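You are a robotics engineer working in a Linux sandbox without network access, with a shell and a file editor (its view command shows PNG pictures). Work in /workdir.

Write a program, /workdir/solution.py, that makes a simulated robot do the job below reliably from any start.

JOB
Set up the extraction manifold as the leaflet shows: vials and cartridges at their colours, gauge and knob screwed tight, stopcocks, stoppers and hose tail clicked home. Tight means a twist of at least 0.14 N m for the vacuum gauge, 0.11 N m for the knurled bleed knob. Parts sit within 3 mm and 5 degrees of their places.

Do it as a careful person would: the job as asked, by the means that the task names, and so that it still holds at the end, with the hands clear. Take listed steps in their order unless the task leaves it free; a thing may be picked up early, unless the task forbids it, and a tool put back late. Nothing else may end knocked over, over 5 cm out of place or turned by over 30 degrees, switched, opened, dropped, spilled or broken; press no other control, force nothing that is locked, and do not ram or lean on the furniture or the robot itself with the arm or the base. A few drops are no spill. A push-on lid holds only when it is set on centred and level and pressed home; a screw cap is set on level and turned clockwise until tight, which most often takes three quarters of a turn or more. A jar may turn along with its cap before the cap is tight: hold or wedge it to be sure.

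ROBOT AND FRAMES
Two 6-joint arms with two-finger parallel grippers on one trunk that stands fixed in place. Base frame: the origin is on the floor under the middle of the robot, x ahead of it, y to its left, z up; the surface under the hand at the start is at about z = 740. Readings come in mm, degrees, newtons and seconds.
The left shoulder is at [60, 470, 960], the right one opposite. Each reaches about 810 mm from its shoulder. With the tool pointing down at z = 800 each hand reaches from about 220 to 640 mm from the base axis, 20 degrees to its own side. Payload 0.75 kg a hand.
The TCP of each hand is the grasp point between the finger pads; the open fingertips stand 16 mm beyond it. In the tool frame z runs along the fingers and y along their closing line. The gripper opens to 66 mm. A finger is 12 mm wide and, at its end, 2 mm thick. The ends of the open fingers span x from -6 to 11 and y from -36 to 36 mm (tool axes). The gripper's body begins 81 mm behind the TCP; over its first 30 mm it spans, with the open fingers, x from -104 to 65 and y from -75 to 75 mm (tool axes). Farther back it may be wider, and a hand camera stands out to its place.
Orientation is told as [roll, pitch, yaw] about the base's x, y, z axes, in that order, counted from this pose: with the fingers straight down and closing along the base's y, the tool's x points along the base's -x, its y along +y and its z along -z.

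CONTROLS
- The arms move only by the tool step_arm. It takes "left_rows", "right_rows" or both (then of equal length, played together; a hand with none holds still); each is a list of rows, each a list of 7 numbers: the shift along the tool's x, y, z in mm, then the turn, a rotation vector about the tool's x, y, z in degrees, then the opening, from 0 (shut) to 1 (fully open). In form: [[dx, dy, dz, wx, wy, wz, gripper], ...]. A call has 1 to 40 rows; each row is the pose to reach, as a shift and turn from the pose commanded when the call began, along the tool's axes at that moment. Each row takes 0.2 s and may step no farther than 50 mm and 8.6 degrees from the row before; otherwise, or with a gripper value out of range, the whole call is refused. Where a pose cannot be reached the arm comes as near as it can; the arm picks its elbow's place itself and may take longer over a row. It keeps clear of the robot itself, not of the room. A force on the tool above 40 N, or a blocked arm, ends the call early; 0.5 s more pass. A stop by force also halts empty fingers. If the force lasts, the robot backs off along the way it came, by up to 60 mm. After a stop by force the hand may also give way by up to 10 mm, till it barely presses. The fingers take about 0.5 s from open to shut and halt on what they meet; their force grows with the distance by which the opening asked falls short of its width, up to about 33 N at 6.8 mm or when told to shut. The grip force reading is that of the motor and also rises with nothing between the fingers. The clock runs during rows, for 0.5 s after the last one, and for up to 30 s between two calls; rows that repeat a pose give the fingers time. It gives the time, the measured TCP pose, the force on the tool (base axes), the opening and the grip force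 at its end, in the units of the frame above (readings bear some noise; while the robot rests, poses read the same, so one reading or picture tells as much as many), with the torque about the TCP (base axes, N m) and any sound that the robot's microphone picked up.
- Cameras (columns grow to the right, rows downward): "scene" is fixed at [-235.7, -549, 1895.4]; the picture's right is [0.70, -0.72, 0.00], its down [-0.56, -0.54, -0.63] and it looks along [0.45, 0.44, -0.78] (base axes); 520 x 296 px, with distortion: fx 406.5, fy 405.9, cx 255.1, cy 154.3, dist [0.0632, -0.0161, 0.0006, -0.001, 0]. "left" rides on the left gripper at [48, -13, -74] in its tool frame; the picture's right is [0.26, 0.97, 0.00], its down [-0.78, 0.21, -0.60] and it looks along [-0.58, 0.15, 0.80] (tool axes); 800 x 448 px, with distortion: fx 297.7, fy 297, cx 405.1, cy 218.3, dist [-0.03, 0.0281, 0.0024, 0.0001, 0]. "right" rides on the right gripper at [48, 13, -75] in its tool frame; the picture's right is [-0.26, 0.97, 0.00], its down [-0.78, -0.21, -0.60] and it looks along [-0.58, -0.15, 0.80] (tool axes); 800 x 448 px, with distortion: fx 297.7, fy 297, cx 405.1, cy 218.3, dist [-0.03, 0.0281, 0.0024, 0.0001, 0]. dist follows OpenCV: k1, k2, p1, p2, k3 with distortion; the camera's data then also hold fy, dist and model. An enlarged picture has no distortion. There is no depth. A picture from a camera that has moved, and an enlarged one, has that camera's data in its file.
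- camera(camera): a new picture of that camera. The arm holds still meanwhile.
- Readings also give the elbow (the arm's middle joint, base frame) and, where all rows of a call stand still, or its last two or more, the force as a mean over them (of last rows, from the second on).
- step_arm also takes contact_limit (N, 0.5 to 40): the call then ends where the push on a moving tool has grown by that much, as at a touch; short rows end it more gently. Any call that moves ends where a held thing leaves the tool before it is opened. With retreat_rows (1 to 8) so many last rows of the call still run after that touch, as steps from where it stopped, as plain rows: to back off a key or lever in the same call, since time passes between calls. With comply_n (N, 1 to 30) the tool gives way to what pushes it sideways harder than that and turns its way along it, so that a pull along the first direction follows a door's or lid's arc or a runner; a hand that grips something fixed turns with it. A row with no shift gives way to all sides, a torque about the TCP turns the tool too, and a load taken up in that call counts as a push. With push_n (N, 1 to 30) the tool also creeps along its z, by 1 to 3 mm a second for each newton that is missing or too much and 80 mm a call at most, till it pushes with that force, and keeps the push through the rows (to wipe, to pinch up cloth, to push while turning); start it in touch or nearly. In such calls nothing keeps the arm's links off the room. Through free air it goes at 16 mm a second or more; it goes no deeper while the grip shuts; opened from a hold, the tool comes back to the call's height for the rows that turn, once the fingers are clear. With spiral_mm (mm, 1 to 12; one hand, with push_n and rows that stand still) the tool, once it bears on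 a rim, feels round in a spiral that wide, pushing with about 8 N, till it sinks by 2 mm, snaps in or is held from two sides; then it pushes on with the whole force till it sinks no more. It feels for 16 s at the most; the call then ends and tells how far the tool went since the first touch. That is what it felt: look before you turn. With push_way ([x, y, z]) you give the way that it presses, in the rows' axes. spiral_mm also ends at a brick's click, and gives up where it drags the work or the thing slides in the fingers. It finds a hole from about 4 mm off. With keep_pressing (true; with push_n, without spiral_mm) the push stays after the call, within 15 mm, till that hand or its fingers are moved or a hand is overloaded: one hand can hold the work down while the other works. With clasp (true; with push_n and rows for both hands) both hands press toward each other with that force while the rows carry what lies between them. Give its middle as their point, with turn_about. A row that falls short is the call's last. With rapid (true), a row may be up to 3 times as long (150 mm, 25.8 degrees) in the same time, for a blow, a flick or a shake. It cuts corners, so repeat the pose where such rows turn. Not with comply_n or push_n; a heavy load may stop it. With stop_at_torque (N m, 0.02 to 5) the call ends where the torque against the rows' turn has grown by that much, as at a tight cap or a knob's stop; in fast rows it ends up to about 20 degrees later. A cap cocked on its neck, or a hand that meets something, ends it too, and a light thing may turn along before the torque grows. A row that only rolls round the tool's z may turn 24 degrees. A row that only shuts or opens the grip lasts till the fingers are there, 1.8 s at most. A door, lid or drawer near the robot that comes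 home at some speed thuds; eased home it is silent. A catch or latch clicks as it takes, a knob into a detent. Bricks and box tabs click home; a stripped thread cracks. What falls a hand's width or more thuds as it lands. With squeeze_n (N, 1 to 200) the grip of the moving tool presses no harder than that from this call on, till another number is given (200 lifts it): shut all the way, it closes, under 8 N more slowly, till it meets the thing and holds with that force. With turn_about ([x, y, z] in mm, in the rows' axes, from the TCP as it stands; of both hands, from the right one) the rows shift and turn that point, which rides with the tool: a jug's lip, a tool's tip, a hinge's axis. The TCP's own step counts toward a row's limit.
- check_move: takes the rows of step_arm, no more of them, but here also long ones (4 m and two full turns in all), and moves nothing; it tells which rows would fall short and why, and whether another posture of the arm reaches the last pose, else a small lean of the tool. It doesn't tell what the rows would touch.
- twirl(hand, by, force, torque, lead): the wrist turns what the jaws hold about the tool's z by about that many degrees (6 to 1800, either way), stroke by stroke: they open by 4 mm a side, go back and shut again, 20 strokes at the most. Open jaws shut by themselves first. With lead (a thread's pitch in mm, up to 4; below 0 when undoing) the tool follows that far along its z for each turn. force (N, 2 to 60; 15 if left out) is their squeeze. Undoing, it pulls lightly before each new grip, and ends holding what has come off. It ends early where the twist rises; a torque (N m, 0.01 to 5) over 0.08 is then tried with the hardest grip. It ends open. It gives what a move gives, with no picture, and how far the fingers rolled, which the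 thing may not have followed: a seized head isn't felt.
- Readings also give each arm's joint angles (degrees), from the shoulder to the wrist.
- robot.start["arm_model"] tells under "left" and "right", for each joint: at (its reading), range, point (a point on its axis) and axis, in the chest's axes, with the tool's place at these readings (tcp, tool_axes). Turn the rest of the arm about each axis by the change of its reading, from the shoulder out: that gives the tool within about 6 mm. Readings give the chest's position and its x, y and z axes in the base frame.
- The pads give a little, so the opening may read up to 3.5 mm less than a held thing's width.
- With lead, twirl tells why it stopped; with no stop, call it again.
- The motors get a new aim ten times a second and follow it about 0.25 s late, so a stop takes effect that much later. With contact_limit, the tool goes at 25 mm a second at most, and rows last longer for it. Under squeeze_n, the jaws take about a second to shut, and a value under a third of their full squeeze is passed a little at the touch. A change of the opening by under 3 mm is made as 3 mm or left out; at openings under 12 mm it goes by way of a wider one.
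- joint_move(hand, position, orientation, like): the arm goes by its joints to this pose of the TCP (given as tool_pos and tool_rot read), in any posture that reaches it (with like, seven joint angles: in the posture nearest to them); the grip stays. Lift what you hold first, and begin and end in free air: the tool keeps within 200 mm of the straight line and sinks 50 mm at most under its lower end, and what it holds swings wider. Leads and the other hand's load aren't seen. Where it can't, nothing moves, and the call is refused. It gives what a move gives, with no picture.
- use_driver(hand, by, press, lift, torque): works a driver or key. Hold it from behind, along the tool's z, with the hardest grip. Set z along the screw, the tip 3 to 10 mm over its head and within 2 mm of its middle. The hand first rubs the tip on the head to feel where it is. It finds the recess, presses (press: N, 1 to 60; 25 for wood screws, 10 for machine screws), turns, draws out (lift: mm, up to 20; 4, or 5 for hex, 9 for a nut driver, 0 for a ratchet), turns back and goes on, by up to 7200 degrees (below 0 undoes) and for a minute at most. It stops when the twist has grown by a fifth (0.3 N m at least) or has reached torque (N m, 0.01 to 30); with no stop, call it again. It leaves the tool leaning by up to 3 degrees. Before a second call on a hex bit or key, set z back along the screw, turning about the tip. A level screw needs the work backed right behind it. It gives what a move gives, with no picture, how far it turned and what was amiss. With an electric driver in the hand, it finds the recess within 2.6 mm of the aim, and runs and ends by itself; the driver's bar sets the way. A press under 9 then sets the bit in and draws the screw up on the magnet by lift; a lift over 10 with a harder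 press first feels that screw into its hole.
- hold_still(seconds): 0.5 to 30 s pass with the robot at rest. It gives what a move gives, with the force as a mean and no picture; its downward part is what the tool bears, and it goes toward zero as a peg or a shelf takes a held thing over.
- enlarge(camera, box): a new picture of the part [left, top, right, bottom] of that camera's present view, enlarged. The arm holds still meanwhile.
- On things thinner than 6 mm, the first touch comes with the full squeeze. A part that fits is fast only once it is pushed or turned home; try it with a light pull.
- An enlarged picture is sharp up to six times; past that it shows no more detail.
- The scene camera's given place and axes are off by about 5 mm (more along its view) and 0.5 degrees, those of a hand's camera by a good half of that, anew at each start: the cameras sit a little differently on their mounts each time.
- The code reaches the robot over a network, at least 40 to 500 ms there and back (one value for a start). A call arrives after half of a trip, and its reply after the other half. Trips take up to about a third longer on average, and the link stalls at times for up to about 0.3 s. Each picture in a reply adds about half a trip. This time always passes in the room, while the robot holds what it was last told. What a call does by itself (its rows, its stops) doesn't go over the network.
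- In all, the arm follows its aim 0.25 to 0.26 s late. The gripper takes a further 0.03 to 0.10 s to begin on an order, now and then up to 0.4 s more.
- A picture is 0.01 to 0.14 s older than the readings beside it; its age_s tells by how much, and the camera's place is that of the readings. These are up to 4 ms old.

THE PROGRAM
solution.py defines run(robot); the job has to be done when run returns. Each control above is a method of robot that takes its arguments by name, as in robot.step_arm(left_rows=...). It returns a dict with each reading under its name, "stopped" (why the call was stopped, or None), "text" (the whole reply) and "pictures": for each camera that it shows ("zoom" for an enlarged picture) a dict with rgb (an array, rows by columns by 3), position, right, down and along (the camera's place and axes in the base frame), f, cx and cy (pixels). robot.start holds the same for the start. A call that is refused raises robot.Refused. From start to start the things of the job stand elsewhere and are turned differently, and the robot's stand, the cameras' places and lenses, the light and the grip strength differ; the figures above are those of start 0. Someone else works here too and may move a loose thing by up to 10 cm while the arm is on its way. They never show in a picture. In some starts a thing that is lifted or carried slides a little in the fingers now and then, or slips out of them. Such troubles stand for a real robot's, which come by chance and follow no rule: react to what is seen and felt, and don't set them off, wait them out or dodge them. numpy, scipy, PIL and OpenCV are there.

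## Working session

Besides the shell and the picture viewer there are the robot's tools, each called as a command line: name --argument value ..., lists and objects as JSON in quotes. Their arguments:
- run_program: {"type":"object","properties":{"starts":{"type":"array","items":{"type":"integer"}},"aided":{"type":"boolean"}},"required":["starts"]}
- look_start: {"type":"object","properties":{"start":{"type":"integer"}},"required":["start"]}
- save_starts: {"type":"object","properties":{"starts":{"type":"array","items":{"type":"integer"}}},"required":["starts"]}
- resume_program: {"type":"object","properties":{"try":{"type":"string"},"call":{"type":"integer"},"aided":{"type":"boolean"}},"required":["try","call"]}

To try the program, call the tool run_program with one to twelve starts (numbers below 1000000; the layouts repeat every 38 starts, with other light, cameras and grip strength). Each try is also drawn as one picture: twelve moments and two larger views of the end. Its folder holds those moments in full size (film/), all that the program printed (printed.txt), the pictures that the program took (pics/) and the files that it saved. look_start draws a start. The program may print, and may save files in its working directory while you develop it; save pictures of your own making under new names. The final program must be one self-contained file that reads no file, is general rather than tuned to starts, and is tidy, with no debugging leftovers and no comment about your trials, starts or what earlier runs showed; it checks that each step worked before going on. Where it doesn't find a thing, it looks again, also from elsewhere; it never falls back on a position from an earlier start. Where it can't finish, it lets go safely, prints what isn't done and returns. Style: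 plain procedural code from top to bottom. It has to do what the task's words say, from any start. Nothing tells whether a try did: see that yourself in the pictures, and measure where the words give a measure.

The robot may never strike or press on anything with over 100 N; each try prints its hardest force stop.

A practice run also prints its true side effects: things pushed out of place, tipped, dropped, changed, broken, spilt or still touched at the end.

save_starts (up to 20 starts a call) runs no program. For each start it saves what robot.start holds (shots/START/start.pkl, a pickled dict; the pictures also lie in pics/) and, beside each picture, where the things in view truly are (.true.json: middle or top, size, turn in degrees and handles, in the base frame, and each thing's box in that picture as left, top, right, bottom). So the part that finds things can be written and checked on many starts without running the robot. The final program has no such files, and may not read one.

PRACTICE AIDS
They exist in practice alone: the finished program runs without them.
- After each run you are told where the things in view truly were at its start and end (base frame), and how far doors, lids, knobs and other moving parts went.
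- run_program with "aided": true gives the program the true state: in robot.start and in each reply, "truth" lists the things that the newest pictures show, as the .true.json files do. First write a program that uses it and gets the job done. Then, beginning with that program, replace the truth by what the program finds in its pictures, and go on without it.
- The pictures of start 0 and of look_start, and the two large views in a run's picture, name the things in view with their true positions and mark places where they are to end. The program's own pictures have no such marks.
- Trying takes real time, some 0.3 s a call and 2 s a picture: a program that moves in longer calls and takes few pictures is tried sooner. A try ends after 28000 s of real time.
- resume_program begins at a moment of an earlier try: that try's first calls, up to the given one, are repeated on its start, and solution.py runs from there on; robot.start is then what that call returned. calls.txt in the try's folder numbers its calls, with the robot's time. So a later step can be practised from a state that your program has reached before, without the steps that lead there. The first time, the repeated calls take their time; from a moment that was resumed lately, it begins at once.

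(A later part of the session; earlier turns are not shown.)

```bash
cd /workdir; cat src/00_head.py src/10_maths.py src/20_shapes.py
```

```text
"""Sets up the extraction manifold: fittings, carrier, vials, cover, stoppers, stopcocks, cartridges."""
from functools import lru_cache
from types import SimpleNamespace as Record

import cv2
import numpy as np
from scipy.spatial.transform import Rotation

S = Record()  # all that is known of the robot and the bench; run() fills it


class Trouble(Exception):
    """A step did not work out."""


# ------------------------------------------------------------------ poses (4 x 4, mm and radians)

DEG = np.pi / 180
EX, EY, EZ = np.eye(3)


def unit(v):
    v = np.asarray(v, float)
    return v / (np.linalg.norm(v, axis=-1, keepdims=True) + 1e-12)


def norm(v):
    return np.linalg.norm(v, axis=-1)


def dot(a, b):
    return (a * b).sum(-1)


def turn(v):
    """Rotation matrices from rotation vectors."""
    v = np.asarray(v, float)
    if v.ndim == 1:
        return cv2.Rodrigues(v)[0]
    return Rotation.from_rotvec(v.reshape(-1, 3)).as_matrix().reshape(v.shape + (3,))


def turn_vector(R):
    if R.ndim == 2:
        return Rotation.from_matrix(R).as_rotvec()
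    return Rotation.from_matrix(R.reshape(-1, 3, 3)).as_rotvec().reshape(R.shape[:-1])


def about(axis, angle):
    """Rotation matrices about the x (0), y (1) or z (2) axis."""
    c, s = np.cos(angle), np.sin(angle)
    R = np.zeros(np.shape(angle) + (3, 3))
    i, j = (axis + 1) % 3, (axis + 2) % 3
    R[..., axis, axis] = 1
    R[..., i, i] = R[..., j, j] = c
    R[..., j, i], R[..., i, j] = s, -s
    return R


def pose(R=np.eye(3), p=np.zeros(3)):
    R, p = np.asarray(R, float), np.asarray(p, float)
    T = np.zeros(np.broadcast_shapes(R.shape[:-2], p.shape[:-1]) + (4, 4))
    T[..., :3, :3], T[..., :3, 3], T[..., 3, 3] = R, p, 1
    return T


def shift(x, y, z):
    return pose(p=[x, y, z])


def level(x, y, z, yaw):
    return pose(about(2, yaw), np.stack(np.broadcast_arrays(x, y, z), -1))


def yaw_of(T):
    return np.arctan2(T[..., 1, 0], T[..., 0, 0])


def inv(T):
    R = np.swapaxes(T[..., :3, :3], -1, -2)
    return pose(R, -(R @ T[..., :3, 3:])[..., 0])


def apply(T, X):
    """Points X (n x 3, or one point) carried by the pose or poses T."""
    X = np.asarray(X, float)
    if X.ndim == 1:
        return T[..., :3, :3] @ X + T[..., :3, 3]
    return X @ np.swapaxes(T[..., :3, :3], -1, -2) + T[..., None, :3, 3]


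def nudge(d):
    """A pose from a shift and a rotation vector."""
    d = np.asarray(d, float)
    return pose(turn(d[..., 3:]), d[..., :3])


def gap(A, B):
    """The shift and rotation vector that lead from A to B, in A's axes."""
    D = inv(A) @ B
    return np.concatenate([D[..., :3, 3], turn_vector(D[..., :3, :3])], -1)


def wrap(a):
    return (a + np.pi) % (2 * np.pi) - np.pi


def angle_between(a, b):
    return np.arccos(np.clip(dot(unit(a), unit(b)), -1, 1))


def swing(a, b):
    """The least rotation that takes direction a to direction b."""
    axis = np.cross(a, b)
    if norm(axis) < 1e-9:
        axis = np.cross(a, [.36, .48, .8])
    return turn(unit(axis) * angle_between(a, b))


# ------------------------------------------------------------------ the arms' geometry

HANDS = ("left", "right")
OTHER = {"left": "right", "right": "left"}
SIDE = {"left": 1, "right": -1}
SHOULDER = {h: np.array([60., 470. * SIDE[h], 960.]) for h in HANDS}
UPPER_ARM, FOREARM, HAND_LENGTH = np.array([59.55, 0, 300]), 300., 199.7
JOINT_AXES = (2, 1, 1, 2, 1, 2)
TOOL_DOWN = np.diag([-1., 1, -1])
FULL_OPENING = 66.


def chain(hand, q):
    """For joint angles q: a point on each joint's axis, the axes, and the tool's pose."""
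    q = np.asarray(q, float)
    R, frames = np.eye(3), []
    for k, axis in enumerate(JOINT_AXES):
        R = R @ about(axis, q[..., k])
        frames.append(R)
    elbow = SHOULDER[hand] + frames[1] @ UPPER_ARM
    wrist = elbow + FOREARM * frames[2][..., 2]
    shoulder = SHOULDER[hand] + 0 * elbow
    points = np.stack([shoulder, shoulder, elbow, wrist, wrist, wrist], -2)
    axes = np.stack([F[..., axis] for F, axis in zip(frames, JOINT_AXES)], -2)
    return points, axes, pose(R, wrist + HAND_LENGTH * R[..., 2])


def forward(hand, q):
    return chain(hand, q)[2]


def jacobian(hand, q):
    points, axes, T = chain(hand, q)
    return np.vstack([np.cross(axes, T[:3, 3] - points).T, axes.T])


def backward(hand, T):
    """Joint angles for tool poses T, with the wrist bent downward; NaN where out of reach."""
    d = T[..., :3, 3] - HAND_LENGTH * T[..., :3, 2] - SHOULDER[hand]
    upper, slant = norm(UPPER_ARM), np.arctan2(UPPER_ARM[0], UPPER_ARM[2])
    c = (dot(d, d) - upper ** 2 - FOREARM ** 2) / (2 * upper * FOREARM)
    bend = np.arccos(np.where(abs(c) <= 1, c, np.nan))
    waist = np.arctan2(d[..., 1], d[..., 0])
    lean = (np.arctan2(np.hypot(d[..., 0], d[..., 1]), d[..., 2]) - slant
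            - np.arctan2(FOREARM * np.sin(bend), upper + FOREARM * np.cos(bend)))
    M = about(1, -(lean + bend + slant)) @ about(2, -waist) @ T[..., :3, :3]
    return np.stack([waist, lean, bend + slant, np.arctan2(M[..., 1, 2], M[..., 0, 2]),
                     np.arccos(np.clip(M[..., 2, 2], -1, 1)), np.arctan2(M[..., 2, 1], -M[..., 2, 0])], -1)


def flipped(q):
    """The same tool pose with the wrist bent the other way."""
    return np.concatenate([q[..., :3], wrap(q[..., 3:4] + np.pi), -q[..., 4:5], wrap(q[..., 5:] + np.pi)], -1)


def backward_near(hand, T, near):
    q = backward(hand, T)
    other = flipped(q)
    return np.where((norm(wrap(q - near)) <= norm(wrap(other - near)))[..., None], q, other)


def weight_torque(hand, q):
    """Roughly what the arm's own weight asks of each joint, in N m."""
    points, axes, T = chain(hand, q)
    shoulder, elbow, wrist = points[..., 1, :], points[..., 2, :], points[..., 3, :]
    masses = ((.8, (shoulder + elbow) / 2, 2), (.6, .45 * elbow + .55 * wrist, 3),
              (.9, wrist + 80 * T[..., :3, 2] - 10 * T[..., :3, 0], 6))
    torque = 0
    for kg, centre, carriers in masses:
        lever = centre[..., None, :] - points
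        moment = lever[..., 0] * axes[..., 1] - lever[..., 1] * axes[..., 0]
        torque = torque + kg * .00981 * moment * (np.arange(6) < carriers)
    return torque


# ------------------------------------------------------------------ the shapes of things

TABLE = 740.
COLOUR_PLACES = {"red": -84., "yellow": -40., "green": 40., "blue": 84.}
CIRCLE = 1.002 * np.stack([np.cos(np.arange(36) * 10 * DEG), np.sin(np.arange(36) * 10 * DEG)], 1)


def piece(stuff, *layers):
    """A convex piece of one material (None: not looked for), spanned by outlines (n x 2) at heights."""
    points = np.vstack([np.c_[outline, np.full(len(outline), z)] for outline, z in layers])
    least, most = points.min(0), points.max(0)
    return Record(stuff=stuff, points=points, low=least[2], high=most[2], least=least, most=most, middle=(least + most) / 2,
                  half=(most - least) / 2, round=len(layers[0][0]) == len(CIRCLE), solid=most[2] > least[2])


def hollow(outline):
    """A piece that is seen but not touched."""
    outline.solid = False
    return outline


def drum(stuff, *profile, at=(0, 0)):
    """A round piece from pairs of radius and height."""
    return piece(stuff, *[(CIRCLE * radius + at, z) for radius, z in profile])


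def oblong(length, width, at=(0, 0), corner=0.):
    signs = np.array([[1, 1], [-1, 1], [-1, -1], [1, -1]])
    if corner == 0:
        return signs * [length / 2, width / 2] + at
    arc = CIRCLE[0:10:3] * corner + [length / 2 - corner, width / 2 - corner]
    return np.vstack([arc * s for s in signs]) + at


def finger(side, width):
    """One finger of a gripper that is so far open, in the tool's frame: its blade and its knuckle."""
    def layer(x0, x1, y0, y1, z):
        return oblong(x1 - x0, y1 - y0, ((x0 + x1) / 2, side * (width + y0 + y1) / 2)), z
    waist = layer(-21.3, 18, 5, 25.7, -38)
    knuckle = [layer(-26, 21.6 + 12 * np.cos(a), 6, 31, -57 - 12 * np.sin(a)) for a in np.arange(-3, 3) * .5]
    return [piece("black", layer(-2.7, 7.2, -.1, 1.7, 16.5), waist), piece("black", layer(-21.3, 10, 5, 25.7, -38), *knuckle)]


def plate(stuff, length, width, low, high, bevel, corner=0., at=(0, 0)):
    inner, outer = oblong(length - 2 * bevel, width - 2 * bevel, at, corner), oblong(length, width, at, corner)
    return piece(stuff, (inner, low), (outer, low + bevel), (outer, high - bevel), (inner, high))


def colour_squares(length, width, y, z):
    return [piece(colour, (oblong(length, width, (x, y)), z)) for colour, x in COLOUR_PLACES.items()]


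def block(length, width, low, high, at=(0, 0), stuff=None):
    return piece(stuff, (oblong(length, width, at), low), (oblong(length, width, at), high))


def lattice(length, width, columns, rows, at=(0, 0), rim=False):
    points = np.stack(np.meshgrid(np.linspace(-.5, .5, columns), np.linspace(-.5, .5, rows)), -1).reshape(-1, 2)
    return points[(abs(points).max(1) > .49) | (not rim)] * [length, width] + at


PORTS = {colour: (x, 0.) for colour, x in COLOUR_PLACES.items()}
SPARE_PORTS = [(-62., 36.), (62., 36.)]
STUDS = {"gauge": (180.3, 28.2), "knob": (162.3, -32.), "hose tail": (208.3, -32.)}
TRAY_HOLES = [(x, y) for y in (90, 30) for x in (-66, -22, 22, 66)] + [(-66, -30), (-22, -30)]
TRAY_PEGS = [(50, -75), (-66, -88), (-16, -88)]
TRAY_TOP, BLOCK_TOP, RIM, COVER_TOP, COVER_UNDERSIDE, PORT_TOP, CARRIER_TOP = 18., 40., 115., 38., 26., 48., 42.


def spigot(stuff, length):
    return drum(stuff, (1.5, 0), (2.35, .9), (2.35, length))


def cartridge(colour):
    return [drum(colour, (11.45, 42.8), (11.45, 69.8)), drum("milky", (11.25, 10), (11.25, 42.8)), spigot("milky", 10),
            drum("clear", (11.25, 69.8), (11.25, 83.4)), drum("clear", (13.5, 83.4), (13.5, 85))]


def vial(colour):
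    return [drum(colour, (14.3, 43), (14.3, 77)), drum("clear", (14, 0), (14, 43)), drum("clear", (14, 77), (14, 92))]


SHAPES = {
    "chamber": [piece("block", *[(oblong(107.4 - 2 * b, 109.6 - 2 * b, (174.5, 0), 1.5), z) for b, z in ((0, .3), (0, 37.2), (2.9, 40))]),
                *[drum("brass", (3.8, BLOCK_TOP), (3.8, 49.5), (2.5, 50.9), at=STUDS[k]) for k in ("gauge", "knob")],
                drum("clear", (2.9, BLOCK_TOP), (2.9, 48.5), (1.9, 49.5), at=STUDS["hose tail"]),
                hollow(plate("clear", 240, 110, .5, 114.4, 1.1, 4.5)),
                block(240, 110, 0, 8), *[block(240, 5, 0, RIM, (0, y)) for y in (-52.5, 52.5)],
                *[block(5, 110, 0, RIM, (x, 0)) for x in (-117.5, 117.5)]],
    "cover": [plate("white", 240, 110, COVER_UNDERSIDE, COVER_TOP, 1.8), *colour_squares(26, 24, -36, COVER_TOP + .1),
              drum("black", (11.9, COVER_TOP + .2), (11.9, 61.5), (9.5, 64)),
              *[drum("hole", (2.6, COVER_TOP + 8.7), at=at) for at in [*PORTS.values(), *SPARE_PORTS]],
              *[drum(None, (6, COVER_TOP), (6, PORT_TOP), at=at) for at in [*PORTS.values(), *SPARE_PORTS]],
              block(220, 90, 0, COVER_UNDERSIDE)],
    "carrier": [plate("white", 220, 90, CARRIER_TOP - .8, CARRIER_TOP, .3, 6), *colour_squares(26, 18, -31, CARRIER_TOP + .01),
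                drum("pale", (9, CARRIER_TOP + .02), (9, 94), (7, 96)), block(220, 90, 0, CARRIER_TOP)],
    "tray": [plate("tray", 180, 240, 3.6, TRAY_TOP, .1, 8), *[drum("black", (3.05, TRAY_TOP - 1.2), at=at) for at in TRAY_HOLES],
             block(180, 240, 0, 4),
             *[drum(None, (3, TRAY_TOP), (3, TRAY_TOP + 10), at=at) for at in TRAY_PEGS]],
    "leaflet": [block(420, 297, -1, 0, stuff="pale"), block(420, 297, -70, -1)],
    "stopcock": [drum("milky", (5.95, 8), (5.95, 37), (5.2, 37.8)), spigot("milky", 8),
                 piece("orange", *[(oblong(w, 4.4, (0, -8.2)), z) for w, z in ((2.3, 14.5), (5.6, 16.1), (5.6, 18.3), (2.3, 19.9))]),
                 plate("orange", 4.3, 3.3, 9, 26.7, .65, at=(0, -12.05))],
    "stopper": [drum("black", (6.5, 8), (6.5, 24.3), (4.8, 26)), spigot("black", 8)],
    "hose tail": [drum("clear", (7.2, 0), (8, .8), (8, 13.6), (7.2, 14.4)), drum("clear", (4, 14.4), (4, 20.3)),
                  *[drum("clear", (5, z), (3.5, z + 5.9)) for z in (20.3, 26.2, 32.1)]],
    "knob": [drum("brass", (13.05, 12.5), (13.05, 22), (11, 24)), drum("brass", (8.6, 0), (8.6, 12.5))],
    "gauge": [drum("black", (22, 15.6), (22, 35.7), (20.7, 37)), drum("pale", (19.55, 37.01)), drum("brass", (7.8, 0), (7.8, 15.6))],
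    **{colour + " cartridge": cartridge(colour) for colour in COLOUR_PLACES},
    **{colour + " vial": vial(colour) for colour in COLOUR_PLACES},
}
LEAFLET_LEAN = about(0, 63 * DEG)
# What the large things look like from above: groups of material, weight, height and points.
PATTERNS = {
    "chamber": [("block", 1, BLOCK_TOP, lattice(70, 85, 4, 4, (178, 0))),
                ("table", .7, BLOCK_TOP, np.r_[lattice(70, 150, 3, 2, (180, 0)), lattice(0, 80, 1, 3, (248, 0))]),
                ("brass", .4, BLOCK_TOP + 7, [STUDS["gauge"]]), ("brass", .4, BLOCK_TOP + 7, [STUDS["knob"]]),
                ("glass", .3, 60, lattice(180, 60, 4, 2))],
    "cover": [("white", 1, COVER_TOP, lattice(225, 98, 6, 3, rim=True)),
              ("white", -1, COVER_TOP, lattice(270, 140, 6, 3, rim=True)), ("black", .4, 55, [(0, 0)]),
              *[(colour, .4, COVER_TOP, [(x, -36)]) for colour, x in COLOUR_PLACES.items()]],
    "carrier": [("white", 1, CARRIER_TOP, lattice(208, 78, 6, 3, rim=True)),
                ("white", -1, CARRIER_TOP, lattice(245, 115, 6, 3, rim=True)), ("black", -.8, 55, [(0, 0)]),
                *[(colour, .4, CARRIER_TOP, [(x, -31)]) for colour, x in COLOUR_PLACES.items()]],
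    "tray": [("tray", 1, TRAY_TOP, lattice(160, 220, 5, 6)), ("table", .7, TRAY_TOP, lattice(215, 275, 5, 6, rim=True))],
    "leaflet": [*[("pale", .25, 132.3 + y * np.sin(63 * DEG), lattice(400, 0, 9, 1, (0, y * np.cos(63 * DEG))))
                  for y in (-138, -70, 30, 138)],
                ("table", .5, 0, lattice(400, 0, 9, 1, (0, -82))), ("pale", -.4, 30, lattice(450, 0, 2, 1, (0, -52)))],
}


def rest(kind, name, tilt, roll=0., sunk=0.):
    """A way for a part to rest: its pose over the spot below its middle, with its top leaning toward x."""
    R = about(1, tilt * DEG) @ about(2, roll * DEG)
    X = np.vstack([p.points for p in SHAPES[kind]]) @ R.T
    middle = R @ [0, 0, HEIGHT[kind] / 2]
    return Record(name=name, T=pose(R, [-middle[0], -middle[1], -X[:, 2].min() - sunk]), sunk=sunk,
                  round=tilt in (0, 180) and kind != "stopcock")


def family(kind):
    return kind.split()[-1] if kind.split()[0] in COLOUR_PLACES else kind


PLATES = ("chamber", "tray", "cover", "carrier")
HEIGHT = {kind: max(p.high for p in shape) for kind, shape in SHAPES.items()}
STANCES = {
    "vial": [("upright", 0), ("lying", 90)],
    "cartridge": [("upright", 0), ("plugged", 0, 0, 10), ("lying", 88.3), ("inverted", 180)],
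    "stopcock": [("plugged", 0, 0, 8), ("lying", 90, 19), ("lying", 90, 161)],
    "stopper": [("plugged", 0, 0, 8), ("lying", 90), ("inverted", 180)],
    "gauge": [("upright", 0), ("inverted", 180), ("leaning", 50), ("lying", 90)],
    "knob": [("upright", 0), ("inverted", 180), ("lying", 90), ("leaning", 67)],
    "hose tail": [("upright", 0), ("lying", 90), ("leaning", 97)],
}
RESTS = {kind: [rest(kind, *stance) for stance in STANCES[family(kind)]] for kind in SHAPES if family(kind) in STANCES}
PART_COUNTS = {kind: {"stopcock": 4, "stopper": 2}.get(kind, 1) for kind in RESTS}
```

```bash
cd /workdir; cat src/80_handle.py
```

```text
# ------------------------------------------------------------------ taking and putting

WEIGHT = {"carrier": .15, "cover": .25, "gauge": .1, "vial": .03}
SNAPPING = ("hose tail", "stopper", "stopcock")
ASIDES = lattice(10, 10, 21, 21)
PAD = np.array([PAD_MIDDLE, 0, 10])


def outline(thing):
    return apply(thing.T, np.vstack([p.points[::3] for p in thing.shape]))


def move_plate(plate, T):
    """Gives a plate a new pose, along with all that rides on it."""
    change = T @ inv(plate.T)
    for thing in [plate] + [t for t in obstacles(*S.unknown, plate) if t.T[2, 3] > plate.T[2, 3] + 2 and within(plate, t.T[:2, 3], 0)]:
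        thing.T = change @ thing.T


def things_before(view, thing):
    """The things that may hide a thing in a view."""
    eye = camera_of(view)[:3, 3]
    if thing.kind in PLATES:
        return [t for t in S.things if t.kind in RESTS or t.kind == "cover" and t.T[2, 3] > thing.T[2, 3] + 50]
    return [t for t in S.things if t.kind in RESTS and t is not thing and norm(middle_of(t) - eye) < norm(middle_of(thing) - eye)]


def refit_plate(view, plate):
    """Corrects a plate's pose from one view; tells whether it is there."""
    view, camera = masked(view, things_before(view, plate)), camera_of(view)
    start = level(*plate.T[:2, 3], plate.stay.height, yaw_of(plate.T)) if plate.T[2, 2] > np.cos(1.5 * DEG) else plate.T
    first = np.clip(4 * view.f / norm(middle_of(plate) - camera[:3, 3]), 6, 40)
    fit = fit_shape([view], [camera], plate.shape, start, spread(start, [3, 3, 1.2], [.3, .3, 1.5]), np.geomspace(first, 2, 5))
    note("  plate", plate.kind, fit.share, fit.counts[0], gap(plate.T, fit.T) * [1, 1, 1, 57, 57, 57],
         "sd", np.sqrt(np.diag(np.linalg.inv(fit.firmness + 1e-3 * np.eye(6))))[[0, 1, 2, 5]] * [1, 1, 1, 57])
    there = fit.share > .55 and fit.counts[0] > 40
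    if there:
        move_plate(plate, fit.T)
    return there


def refit(hand, thing):
    """Looks at a thing from where the hand stands and corrects its pose; tells whether it is there."""
    view = take_view(hand, outline(thing), 3.2)
    if thing.kind in PLATES:
        return refit_plate(view, thing)
    fit = fit_part(thing.kind, thing.T, [masked(view, things_before(view, thing))], (5, 5, 1.2), (2, 2, 8))
    note("  refit", thing.kind, fit.rating, fit.share, fit.counts[0], fit.T[:3, 3] - thing.T[:3, 3], gap(thing.T, fit.T)[3:] / DEG, fit.T[2])
    if fit.rating > .45:
        thing.T, thing.handle_seen = fit.T, getattr(fit, "handle_seen", False)
    return fit.rating > .45


def check_grip(hand):
    """Looks how the held thing sits in the fingers; tells whether it was seen."""
    held = S.held[hand]
    view = take_view(hand, outline(held.thing), 4)

    def fitter(grip):
        fits = []
        for slide, lean in ((2, 0), (6, 0), (5, 14), (5, -14), (5, 30), (5, -30)):
            start = shift(*PAD) @ pose(about(1, lean * DEG)) @ shift(*-PAD) @ grip
            slack = spread(start, [slide, .3, slide], [.7, 1.5 * slide, .7], apply(inv(start), PAD))
            slack[5, 5] += (5 * DEG) ** 2
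            fits.append(fit_shape([view], [mount(hand)], held.thing.shape, start, slack, np.geomspace(min(slide * view.f / 48, 60), 2, 6)))
            if fits[-1].share > .72:
                break
        return max(fits, key=lambda f: f.share + .04 * (f is fits[0]) - .3 * angle_between(f.T[:3, 2], grip[:3, 2]))

    fit = with_handle(fitter, [view], [mount(hand)], held.thing.kind, held.grip)
    note("  grip", held.thing.kind, 0, fit.share, fit.counts[0], fit.T[:3, 3] - held.grip[:3, 3], turn_vector(fit.T[:3, :3] @ held.grip[:3, :3].T) / DEG)
    if fit.share > .48:
        held.grip, held.thing.T = fit.T, tool(hand) @ fit.T
    held.thing.handle_seen = fit.share > .48 and getattr(fit, "handle_seen", False)
    return fit.share > .48


def centred(G):
    """The pose that a round thing takes in the tool's frame when the fingers close on it."""
    axis, nearest = G[:3, 2], G[:3, 3] + G[:3, 2] * dot(G[:3, 2], PAD - G[:3, 3])
    return shift(*nearest * [1, 0, 1]) @ pose(swing(axis, axis * [1, 0, 1])) @ shift(*-nearest) @ G


def gripping(hand, radius):
    return abs(S.width[hand] + 1.3 - 2 * radius) < 3.6


def reach_for(thing, move):
    """Brings the open fingers round a thing, after a last look at it."""
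    hand, back, believed = move.hand, stand_off(thing.kind, move.G), thing.T
    activate(hand)
    travel(hand, joints_for(hand, thing.T @ inv(move.G) @ shift(0, 0, -back)), opening_for(move.radius))
    if not refit(hand, thing):
        raise Trouble(f"the {thing.kind} is not where it was")
    T = thing.T @ inv(move.G)
    if norm(gap(believed @ inv(move.G), T)[:3]) > 4:
        if not np.isfinite(rate_tools(hand, T[None], back, opening_for(move.radius), 25, [thing])[0]):
            raise Trouble(f"the {thing.kind} needs another grip")
    glide(hand, T @ shift(0, 0, 8 - back))
    arrive(hand, T, EZ[None] * 10, .9)


def lift_clear(hand):
    """Lifts the held thing straight up, out of whatever it stands in."""
    heights = np.arange(25, 140, 20)
    q = joints_for(hand, pose(p=heights[:, None] * EZ) @ tool(hand))
    reached = np.minimum.accumulate(leeway(q)) > 0
    room = room_at(hand, q[reached]) if reached.any() else [0]
    glide(hand, shift(0, 0, heights[np.minimum(room, 8).argmax()]) @ tool(hand), 7)


def take(thing, move):
    """Grips a thing, lightly at first, and lifts it."""
    hand = move.hand
    thing.tried.append((hand, move.G))
    reach_for(thing, move)
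    grip = centred(inv(tool(hand)) @ thing.T)
    for squeeze in (8, 200):
        reply = set_fingers(hand, 0, squeeze_n=squeeze)
        note("  closed", S.width[hand], "of", 2 * move.radius, reply[hand + "_grasp_force"])
        if not gripping(hand, move.radius):
            raise Trouble(f"the fingers missed the {thing.kind}")
    S.held[hand] = Record(thing=thing, grip=grip, planned=move.G, radius=move.radius)
    S.load[hand], thing.turned = WEIGHT.get(family(thing.kind), 0.), 0.
    lift_clear(hand)
    if not gripping(hand, move.radius):
        raise Trouble(f"the {thing.kind} slipped out")
    check_grip(hand)


def let_go(hand):
    """Opens the fingers and draws the hand back."""
    held = S.held[hand]
    ease(hand)
    S.held[hand], S.load[hand] = None, 0.
    set_fingers(hand, opening_for(held.radius))
    resync(hand)
    glide(hand, tool(hand) @ shift(0, 0, -stand_off(held.thing.kind, held.grip)))


def rate_turns(hand, place):
    """The turns about its own axis with which the held thing can be brought to a place, and their costs."""
    held = S.held[hand]
    turns = AZIMUTHS[:1] if held.thing.kind in KEYED else AZIMUTHS
    off = gap(inv(held.grip), inv(held.planned))
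    as_planned = norm(off[:3]) < 5 and norm(off[3:]) < 10 * DEG
    for grip in [held.grip] + [held.planned] * int(as_planned):
        cost = rate_tools(hand, pose_at(place) @ turns @ inv(grip), stand_off(held.thing.kind, grip),
                          opening_for(held.radius), place.lift, [held.thing])
        if np.isfinite(cost).any():
            break
    return turns, cost


def look_over(hand, place):
    """Looks at the held thing and at the plate below it from one spot, so that the camera's errors cancel."""
    held = S.held[hand]
    if not check_grip(hand) and not gripping(hand, held.radius):
        raise Trouble(f"the {held.thing.kind} slipped out")
    if place.plate and held.thing.kind in RESTS:
        mouth = pose_at(place)[:3, 3] + EZ * place.sunk
        if not any(refit_plate(take_view(hand, mouth, zoom), place.plate) for zoom in (1.5, 1)):
            raise Trouble(f"the {place.plate.kind} is not where it was")


def next_aside(hand, misses):
    """The likeliest offset of a hole from where it was seen, given the offsets at which it was missed."""
    held = S.held[hand]
    sight = unit(held.thing.T[:3, 3] - (tool(hand) @ mount(hand))[:3, 3])[:2]
    likely = np.exp(-.5 * dot(ASIDES @ np.linalg.inv(np.eye(2) * 1.3 + 4 * np.outer(sight, sight)), ASIDES))
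    for miss in misses:
        likely *= 1 - .93 * np.exp(-(norm(ASIDES - miss) / 1.3) ** 4)
    return ASIDES[(likely @ (norm(ASIDES - ASIDES[:, None]) < 1.1)).argmax()]


def lean(hand, T, force, point):
    reply = bear_down(hand, T, force, point)
    if S.held[hand] and not gripping(hand, S.held[hand].radius):
        raise Trouble(f"the {S.held[hand].thing.kind} slipped out")
    return reply


def sink(hand, seat, lowest):
    """Lowers the held thing to so far above its seat, bearing down where it sticks; gives the height that it reaches."""
    held, force = S.held[hand], 0
    height = held.thing.T[2, 3] - seat[2, 3]
    while height > lowest + .8 and force < 12:
        before, reach = height, .5 if force else min(7, height - lowest + .5)
        reply = lean(hand, shift(0, 0, height - reach) @ seat @ inv(held.grip), force, held.grip[:3, 3])
        height = held.thing.T[2, 3] - seat[2, 3]
        note("  sink", force, held.thing.T[:3, 3] - seat[:3, 3], reply[hand + "_contact_force"], S.width[hand])
        if reply["stopped"]:
            break
        force = 0 if before - height > (2 if force else reach * .6) else force + 5
    return height


def press(hand, point, forces):
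    """Presses down harder and harder, till a snap is heard or the hand gives way; tells whether it snapped."""
    T = tool(hand)
    for force in forces:
        if "snap" in S.heard:
            break
        reply = lean(hand, T, force, point)
        note("  press", force, apply(tool(hand), point) - apply(T, point), reply[hand + "_contact_force"], S.width[hand])
        if reply["stopped"] or norm(apply(tool(hand), point) - apply(T, point)) > 4:
            break
    return "snap" in S.heard


def set_true(hand, place, seat, feet):
    """Lowers a plate that has room to either side onto its seat, and again if it lands beside it."""
    held = S.held[hand]
    check_grip(hand)
    refit_plate(take_view(hand, outline(place.plate), 1), place.plate)
    for attempt in range(3):
        arrive(hand, seat(3.5) @ inv(held.grip), apply(held.grip, feet), 1.)
        height = sink(hand, seat(), 0)
        if norm((held.thing.T - seat())[:2, 3]) < 1:
            break
    return height


def put(hand, place):
    """Brings the held thing over a place and lowers it in, feeling for the hole where it misses."""
    held, kind = S.held[hand], S.held[hand].thing.kind
    for S.cramped in sorted({S.cramped, True}):
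        turns, cost = rate_turns(hand, place)
        note("  turn", cost.min())
        if np.isfinite(cost).any():
            break
    else:
        raise Trouble(f"the {kind} sits badly in the fingers")
    feet = np.c_[oblong(210, 80), np.zeros(4)] if kind in PLATES else np.zeros((1, 3))
    shallow = 0 < place.sunk < 5  # too shallow to tell by sight: the rim is felt first
    misses, mouth, aside, scale = [], place.sunk, np.zeros(2), 1.5 if kind in PLATES else 1

    def seat(height=0.):
        return shift(*aside, height) @ pose_at(place) @ turns[cost.argmin()]

    travel(hand, joints_for(hand, seat(place.lift) @ inv(held.grip)))
    for attempt in range(12):
        if attempt % 4 == 0 or kind in PLATES:
            if place.lift > place.sunk + 26 or attempt:
                glide(hand, seat(place.sunk + 12) @ inv(held.grip), 16)
            resync(hand)
            look_over(hand, place)
        feeling = shallow and attempt % 4 == 0
        aside = unit(tool(hand)[:2, 1]) * 4.5 if feeling else next_aside(hand, misses) * scale
        glide(hand, seat(place.sunk + 8) @ inv(held.grip))
        if held.thing.T[2, 3] > seat(place.sunk + 14)[2, 3]:
            raise Trouble(f"something is in the {kind}'s way")
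        arrive(hand, seat(place.sunk + 3.5) @ inv(held.grip), apply(held.grip, feet), .7 * scale if place.plate and not feeling else 2)
        landing, S.heard = (held.thing.T - pose_at(place))[:2, 3], ""
        height = sink(hand, seat(), max(place.sunk - 5, -3 * shallow))
        if feeling:
            mouth = np.clip(height, place.sunk - 2, place.sunk + 3)
        elif height < mouth - 2.3 or place.sunk == 0:
            if place.sunk > 30:
                aside = np.zeros(2)
                glide(hand, seat(7) @ inv(held.grip), 9, learn=False)
            if kind == "carrier" and place.plate:
                height = set_true(hand, place, seat, feet)
            elif place.sunk > 5:
                height = sink(hand, seat(), 2 if kind in SNAPPING else 0)
            if height < 4.5:
                return
        note("  missed", height, landing)
        misses.append(landing / scale)
        ease(hand)
        glide(hand, shift(0, 0, seat(place.sunk + 6)[2, 3] - held.thing.T[2, 3]) @ tool(hand), 6, learn=False)
    raise Trouble(f"the {kind} does not go into its place")


def tamp(thing):
    """Presses on a part's top with the shut fingertips; tells whether it snapped."""
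    tilts = np.repeat(np.arange(-3, 7) * 10, 24)
    tips = np.c_[PAD_MIDDLE + 4.5 * np.sign(tilts), 0 * tilts, FINGERTIP + 0 * tilts]
    G = pose(about(1, np.pi + tilts * DEG), tips) @ shift(0, 0, -HEIGHT[thing.kind] - 4) @ np.tile(AZIMUTHS, (10, 1, 1))
    costs = {h: rate_tools(h, thing.T @ inv(G), 32, opening_for(4), 25, [thing]) + (tilts / 20) ** 2 for h in HANDS}
    hand = min(HANDS, key=lambda h: costs[h].min())
    k = costs[hand].argmin()
    note("tamp", hand, tilts[k], costs[hand][k])
    if not np.isfinite(costs[hand][k]):
        return False
    reach_for(thing, Record(hand=hand, G=G[k], radius=4))
    set_fingers(hand, 0, squeeze_n=200)
    bear_down(hand, shift(0, 0, -6) @ tool(hand), 0, tips[k])
    snapped = press(hand, tips[k], (6, 15, 21, 26, 31))
    ease(hand)
    glide(hand, shift(0, 0, 8) @ tool(hand) @ shift(0, 0, -28), learn=False)
    set_fingers(hand, opening_for(4))
    return snapped


# ------------------------------------------------------------------ screwing

THREADS = {"knob": Record(pitch=1.25, turns=6, squeeze=200, twist=.18), "gauge": Record(pitch=1.5, turns=3, squeeze=18, twist=.21)}
SHORT_STROKE = 40 * DEG


def plan_stroke(thing):
    """The hand and grip that give a part the longest clockwise turn in comfort, and that turn."""
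    grips = grips_for(thing.kind)
    strokes = []
    for S.cramped, poorer in ((False, 1), (True, 2.5)):
        allowed = np.isfinite(grips.cost) & (abs(grips.tilt) <= 60)[:, None] & (grips.cost < grips.cost.min() + poorer)
        for hand in HANDS:
            cost = grips.cost + rate_grips(thing, thing.T[None], hand, allowed)[0] + ((grips.tilt / 30) ** 2 + (grips.tilt != 0))[:, None]
            for tried, G in thing.tried:
                cost += 2 * (tried == hand) * np.exp(-(norm(gap(G, grips.G)[..., 3:]) / .4) ** 2)
            q = np.nan_to_num(backward(hand, thing.T @ inv(grips.G)))
            onward = np.where(abs(np.roll(q, -1, 1) - q).max(-1) < 40 * DEG, np.maximum(cost, np.roll(cost, -1, 1)), np.inf)
            for steps in range(2, 20):
                total = np.max([np.roll(onward, -n, 1) for n in range(steps)], 0) + 24 / steps + 3 * S.cramped
                k, a = np.unravel_index(total.argmin(), total.shape)
                G = shift(-PAD_MIDDLE * (grips.tilt[k] == 0), 0, 0) @ grips.G[k, a]
                strokes.append(Record(cost=total[k, a], hand=hand, G=G, radius=grips.radius[k], angle=steps * 15 * DEG,
                                      cramped=S.cramped, tilt=grips.tilt[k]))
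        stroke = min(strokes, key=lambda s: s.cost)
        if stroke.cost < 12:
            break
    S.cramped = stroke.cramped
    note("stroke", thing.kind, stroke.hand, stroke.cost, stroke.angle / DEG, stroke.tilt, S.cramped)
    if not np.isfinite(stroke.cost):
        raise Trouble(f"no way to turn the {thing.kind}")
    return stroke


def screw(thing):
    """Turns a part down its stud, stroke by stroke, till it has twice stood more than the twist that makes it tight."""
    thread, chamber = THREADS[thing.kind], known("chamber")[0]
    length = 2 * np.pi * thread.turns

    def follow_thread():
        left = max(0., length - thing.turned) / (2 * np.pi) * thread.pitch
        thing.T = level(*thing.T[:2, 3], chamber.T[2, 3] + BLOCK_TOP + left, 0)

    def swing_hand(first, last, **options):
        angles = np.linspace(first, last, 3 + int(abs(last - first) / DEG / 6))
        arc = joints_for(hand, thing.T @ level(0, 0, 0, -angles) @ inv(stroke.G))
        if not np.isfinite(arc).all():
            raise Trouble(f"the {thing.kind} has gone out of reach")
        reply = follow(hand, arc, 42, 8, learn=False, **options)
        if reply["stopped"]:
            raise Trouble(f"turning the {thing.kind} was stopped: {reply['stopped']}")
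        return reply

    def twist(first):
        """Turns the hand on to the stroke's end; gives the torque that it meets there, its own friction included."""
        reply = swing_hand(first, stroke.angle, dwell=3, relax=False)
        note("  stroke", thing.turned / DEG, "short", stroke.angle / DEG - (-yaw_of(tool(hand) @ stroke.G) / DEG + 30) % 360 + 30, reply[hand + "_torque"], reply[hand + "_contact_force"], (tool(hand) @ stroke.G)[:3, 3] - thing.T[:3, 3], S.width[hand], reply[hand + "_grasp_force"])
        return reply[hand + "_torque"][2] + np.cross(tool(hand)[:3, 3] - thing.T[:3, 3], reply[hand + "_contact_force"])[2] / 1000

    follow_thread()
    stroke = plan_stroke(thing)
    hand, refusals = stroke.hand, 0
    thing.tried.append((hand, stroke.G))
    reach_for(thing, stroke)
    follow_thread()
    idle = twist(0)
    for count in range(120):
        if refusals == 2 or thing.turned > 1.3 * length + 2 * np.pi:
            break
        first = stroke.angle - np.clip(length + 70 * DEG - thing.turned, min(SHORT_STROKE, stroke.angle), stroke.angle)
        swing_hand(stroke.angle, first, dwell=1)
        if count % 3 == 2:
            before = thing.T
            refit(hand, thing)
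            dragged, thing.T = shift(*(thing.T - before)[:2, 3], 0), before
            move_plate(chamber, dragged @ chamber.T)
            swing_hand(first, first)
        set_fingers(hand, 0, squeeze_n=thread.squeeze if thing.turned < length + np.pi else 200)
        if not gripping(hand, stroke.radius):
            raise Trouble(f"the fingers missed the {thing.kind}")
        resistance = twist(first) - idle
        thing.turned += stroke.angle - first
        refusals = refusals + 1 if resistance > thread.twist and thing.turned > length else 0
        note("  resistance", resistance, refusals)
        set_fingers(hand, opening_for(stroke.radius))
        follow_thread()
    glide(hand, tool(hand) @ shift(0, 0, -stand_off(thing.kind, stroke.G)))
    if refusals < 2:
        thing.turned = length
        raise Trouble(f"the {thing.kind} does not get tight")
```

```bash
cd /workdir; cat src/90_job.py
```

```text
# ------------------------------------------------------------------ when things go otherwise

def relocate(plate):
    """Finds a plate anew near where it was; tells whether it has moved."""
    before, chamber = plate.T, known("chamber")[0]
    heights = {TABLE}
    if plate.kind in SEAT_HEIGHTS and within(chamber, plate.T[:2, 3], 40):
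        heights.add(TABLE + SEAT_HEIGHTS[plate.kind])
    for attempt in range(4):
        point = middle_of(plate) + np.r_[S.random.normal(0, 25 * attempt, 2), 0]
        for view in close_views(point, 1, 1, S.things, (250 + 40 * attempt, 330 + 40 * attempt), 15):
            if not refit_plate(view, plate):
                fits = [(seek_plate(plate.kind, view, before[:2, 3] + [[-150], [150]], z), z) for z in heights]
                fit, height = max(fits, key=lambda f: f[0].share if f[0] else 0)
                if not fit:
                    continue
                move_plate(plate, fit.T)
                plate.stay = Record(height=height)
                for closer in close_views(middle_of(plate), 1, 1.3, S.things, (220, 280)):
                    refit_plate(closer, plate)
            return norm(gap(before, plate.T) * [1, 1, 1, 100, 100, 100]) > 4
    raise Trouble(f"the {plate.kind} is nowhere to be seen")


def plate_under(thing):
    under = [t for t in S.things if t.kind in PLATES and t.T[2, 3] < thing.T[2, 3] - 2 and within(t, thing.T[:2, 3], 0)]
    return max(under, key=lambda t: t.T[2, 3], default=None)


def look_again(thing, with_plate):
    """Looks closely where a thing should be, and seeks it if it isn't there; if asked, at the plate under it first."""
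    plate = plate_under(thing)
    if plate and with_plate:
        relocate(plate)
    if thing.kind in PLATES:
        relocate(thing)
        return
    fit = inspect(thing.kind, middle_of(thing), True, thing)
    if not fit and plate and not with_plate and relocate(plate):
        fit = inspect(thing.kind, middle_of(thing), True, thing)
    if fit:
        take_fit(thing, fit)
        thing.sure = True
    else:
        S.things = [t for t in S.things if t is not thing]
        search(middle_of(thing))


def lay(hand, place):
    """Lets go of the held thing, which has been put in its place."""
    held = S.held[hand]
    thing, seat = held.thing, pose_at(place)
    let_go(hand)
    thing.tried, thing.handle_seen = [], False
    thing.T, thing.mode, thing.sure = pose(swing(thing.T[:3, 2], seat[:3, 2]) @ thing.T[:3, :3], seat[:3, 3]), place.mode, False
    if thing.kind in PLATES:
        thing.T, thing.stay = seat, Record(height=TABLE + SEAT_HEIGHTS[thing.kind] * bool(place.plate))


def any_stance(hand, place):
    """Places over the same spot for the held thing as it sits in a hand that points downward."""
    held, floor = S.held[hand], TABLE + TRAY_TOP * within(known("tray")[0], pose_at(place)[:2, 3], 0)
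    for tilt in (0, 25, -25):
        R = pose(about(2, S.random.uniform(-1.5, 1.5)) @ about(1, tilt * DEG) @ TOOL_DOWN)
        lowest = apply(R @ held.grip, np.vstack([p.points for p in held.thing.shape]))[:, 2].min()
        fall = max(0, lowest + 2 - apply(R, hand_balls(FULL_OPENING)[:, :3])[:, 2].min())
        middle = apply(R @ held.grip, EZ * HEIGHT[held.thing.kind] / 2)
        yield place_on(None, shift(*pose_at(place)[:2, 3] - middle[:2], floor + fall - lowest) @ R @ held.grip, 0, cost=15 + fall)


def set_aside(hand):
    """Puts the held thing down wherever the hand can."""
    thing = S.held[hand].thing
    if thing.kind in PLATES:
        places = [place_on(None, thing.origin, 0)]
    else:
        spots = free_spots(thing, 40)
        places = free_holes(thing) + spots + [place for spot in spots[::4] for place in any_stance(hand, spot)]
    place = min(places, key=lambda p: rate_turns(hand, p)[1].min() + p.cost)
    put(hand, place)
    lay(hand, place)


def withdraw(hand):
    """Backs a hand out of whatever it may be touching."""
    ease(hand)
    held = S.held[hand]
    if held and not gripping(hand, held.radius):
        S.held[hand], S.load[hand] = None, 0.
    if not S.held[hand] and S.opening[hand] == 0:
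        set_fingers(hand, min(FULL_OPENING, S.width[hand] + 14))
    ways = np.array([shift(0, 0, 20) @ tool(hand), tool(hand) @ shift(0, 0, -30)][:1 if S.held[hand] else 2])
    q = joints_for(hand, ways)
    q = q[leeway(q) > -3 * DEG]
    if len(q) and room_at(hand, S.q[hand][None])[0] < 15:
        follow(hand, q[room_at(hand, q).argmax()][None], 7, learn=False)
    resync(hand)


# ------------------------------------------------------------------ the job

SEAT_HEIGHTS = {"carrier": 8., "cover": 91.}
CARRIER_FLOOR = 4.


def seats():
    """For each step of the leaflet, the kinds of things that it takes and their places."""
    chamber, carrier, cover = (known(kind)[0] for kind in ("chamber", "carrier", "cover"))
    return [[("hose tail", place_on(chamber, shift(*STUDS["hose tail"], BLOCK_TOP), 9.6))],
            [(kind, place_on(chamber, shift(*STUDS[kind], BLOCK_TOP + thread.turns * thread.pitch), 10.9 - thread.turns * thread.pitch, 22))
             for kind, thread in THREADS.items()],
            [("carrier", place_on(chamber, shift(0, 0, SEAT_HEIGHTS["carrier"]), RIM - SEAT_HEIGHTS["carrier"], 128))],
            [(colour + " vial", place_on(carrier, shift(*at, CARRIER_FLOOR), CARRIER_TOP - CARRIER_FLOOR, 122)) for colour, at in PORTS.items()],
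            [("cover", place_on(chamber, shift(0, 0, SEAT_HEIGHTS["cover"]), RIM - SEAT_HEIGHTS["cover"], 44))],
            [("stopper", place_on(cover, shift(*at, PORT_TOP - 8), 8)) for at in SPARE_PORTS],
            [("stopcock", place_on(cover, shift(*at, PORT_TOP - 8), 8)) for at in PORTS.values()],
            [(colour + " cartridge", place_on(cover, shift(*at, PORT_TOP + 20), 10)) for colour, at in PORTS.items()]]


def in_place(thing, goal):
    off = gap(pose_at(goal), thing.T)
    note("  off", thing.kind, off * [1, 1, 1, 57, 57, 57])
    if thing.turned > 90 * DEG:
        return norm(off[:2]) < 9 and thing.T[2, 2] > .9
    if thing.kind in THREADS:
        off[2] -= np.clip(off[2], goal.sunk - 10.9, 0)
    if thing.kind in SNAPPING:
        off[2] -= np.clip(off[2], 0, 1.5)
    near, level_enough = (1.9 if thing.kind == "carrier" else 2.6), (2 if thing.kind in PLATES else 6) * DEG
    facing = thing.kind not in KEYED or abs(off[5]) < min(level_enough, 3.5 * DEG)
    return norm(off[:2]) < near and abs(off[2]) < 3 and norm(off[3:5]) < level_enough and facing


def next_thing(kind, goal):
    """The thing of this kind to go on with: one that is already at the goal or on its way, else the handiest."""
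    if not any(not t.home for t in known(kind)):
        search()
    loose = [t for t in known(kind) if not t.home]
    if not loose:
        raise Trouble(f"no {kind} is to be found")
    return min(loose, key=lambda t: (norm(t.T[:3, 3] - pose_at(goal)[:3, 3]) > 15, len(t.tried), -t.T[2, 2] // .5))


def carry(thing, goal):
    """Takes a thing one move nearer to its goal; tells whether it is now there."""
    kind, move = thing.kind, plan(thing, goal)
    hand, final = move.hand, move.place is goal
    if kind in PLATES:
        if thing.stay.height == TABLE:
            thing.origin = thing.T
        activate(hand)
        travel(hand, joints_for(hand, shift(0, 0, goal.lift) @ pose_at(goal) @ inv(move.G)))
        if not refit(hand, goal.plate):
            relocate(goal.plate)
    take(thing, move)
    put(hand, move.place)
    if final and kind in SNAPPING and (kind != "stopcock" or thing.handle_seen):
        thing.fast = press(hand, S.held[hand].grip[:3, 3], (14, 19, 23, 27))
    lay(hand, move.place)
    if not refit(hand, thing) and not thing.fast:
        raise Trouble(f"the {kind} has not stayed where it was put")
    if final and (kind == "carrier" or not in_place(thing, goal)):
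        seen = thing.T
        refit_plate(take_view(hand, outline(goal.plate), 1), goal.plate)
        thing.T = seen
        if not in_place(thing, goal) and not thing.fast:
            raise Trouble(f"the {kind} does not sit in its place")
    return final


def advance(thing, goal):
    """Does the next thing that a part or plate needs; tells whether it is now in its place and fast."""
    kind = thing.kind
    if not thing.fast:
        if kind in RESTS and not thing.sure and (kind == "stopcock" and not thing.handle_seen or thing.T[2, 2] < .9):
            look_again(thing, False)
            return False
        if not in_place(thing, goal) and not carry(thing, goal):
            return False
    if kind in SNAPPING and not thing.fast:
        if kind == "stopcock" and not thing.handle_seen and not thing.sure:
            return False
        thing.fast = tamp(thing)
        if not thing.fast:
            raise Trouble(f"the {kind} has not clicked home")
    if kind in THREADS:
        screw(thing)
        relocate(goal.plate)
    return True


def deliver(kind, goal):
    """Gets a thing of this kind into its place, by as many moves and new attempts as it takes."""
    troubles, doubted = 0, None
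    for _ in range(24):
        thing = None
        try:
            for hand in HANDS:
                if S.held[hand]:
                    set_aside(hand)
            if doubted:
                doubted, lost = None, doubted
                look_again(lost, True)
            thing = next_thing(kind, goal)
            S.tag = kind
            if advance(thing, goal):
                thing.home = goal
                note("DONE", kind)
                return
        except Trouble as trouble:
            note("!!", trouble)
            troubles += 1
            if troubles > 6:
                raise
            doubted = thing or doubted
            for hand in HANDS:
                if not parked(hand):
                    withdraw(hand)
    raise Trouble(f"the {kind} could not be brought to its place")


def far_first(step):
    return sorted(step, key=lambda seat: -min(norm(pose_at(seat[1])[:3, 3] - SHOULDER[hand]) for hand in HANDS))


def clear_hands():
    for hand in HANDS:
        for action in (withdraw, set_aside, let_go, park):
            try:
                if S.held[hand] or action in (withdraw, park):
                    action(hand)
            except Trouble as trouble:
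                print(trouble)


def run(robot):
    undone = ["all steps"]
    try:
        begin(robot)
        survey()
        jobs = [seat for step in seats() for seat in far_first(step)]
        for number, (kind, goal) in enumerate(jobs):
            undone = [kind for kind, _ in jobs[number:]]
            deliver(kind, goal)
        print("The manifold is set up.")
    except Trouble as trouble:
        print(f"Stopped: {trouble}. Not done: {', '.join(undone)}.")
    clear_hands()
```

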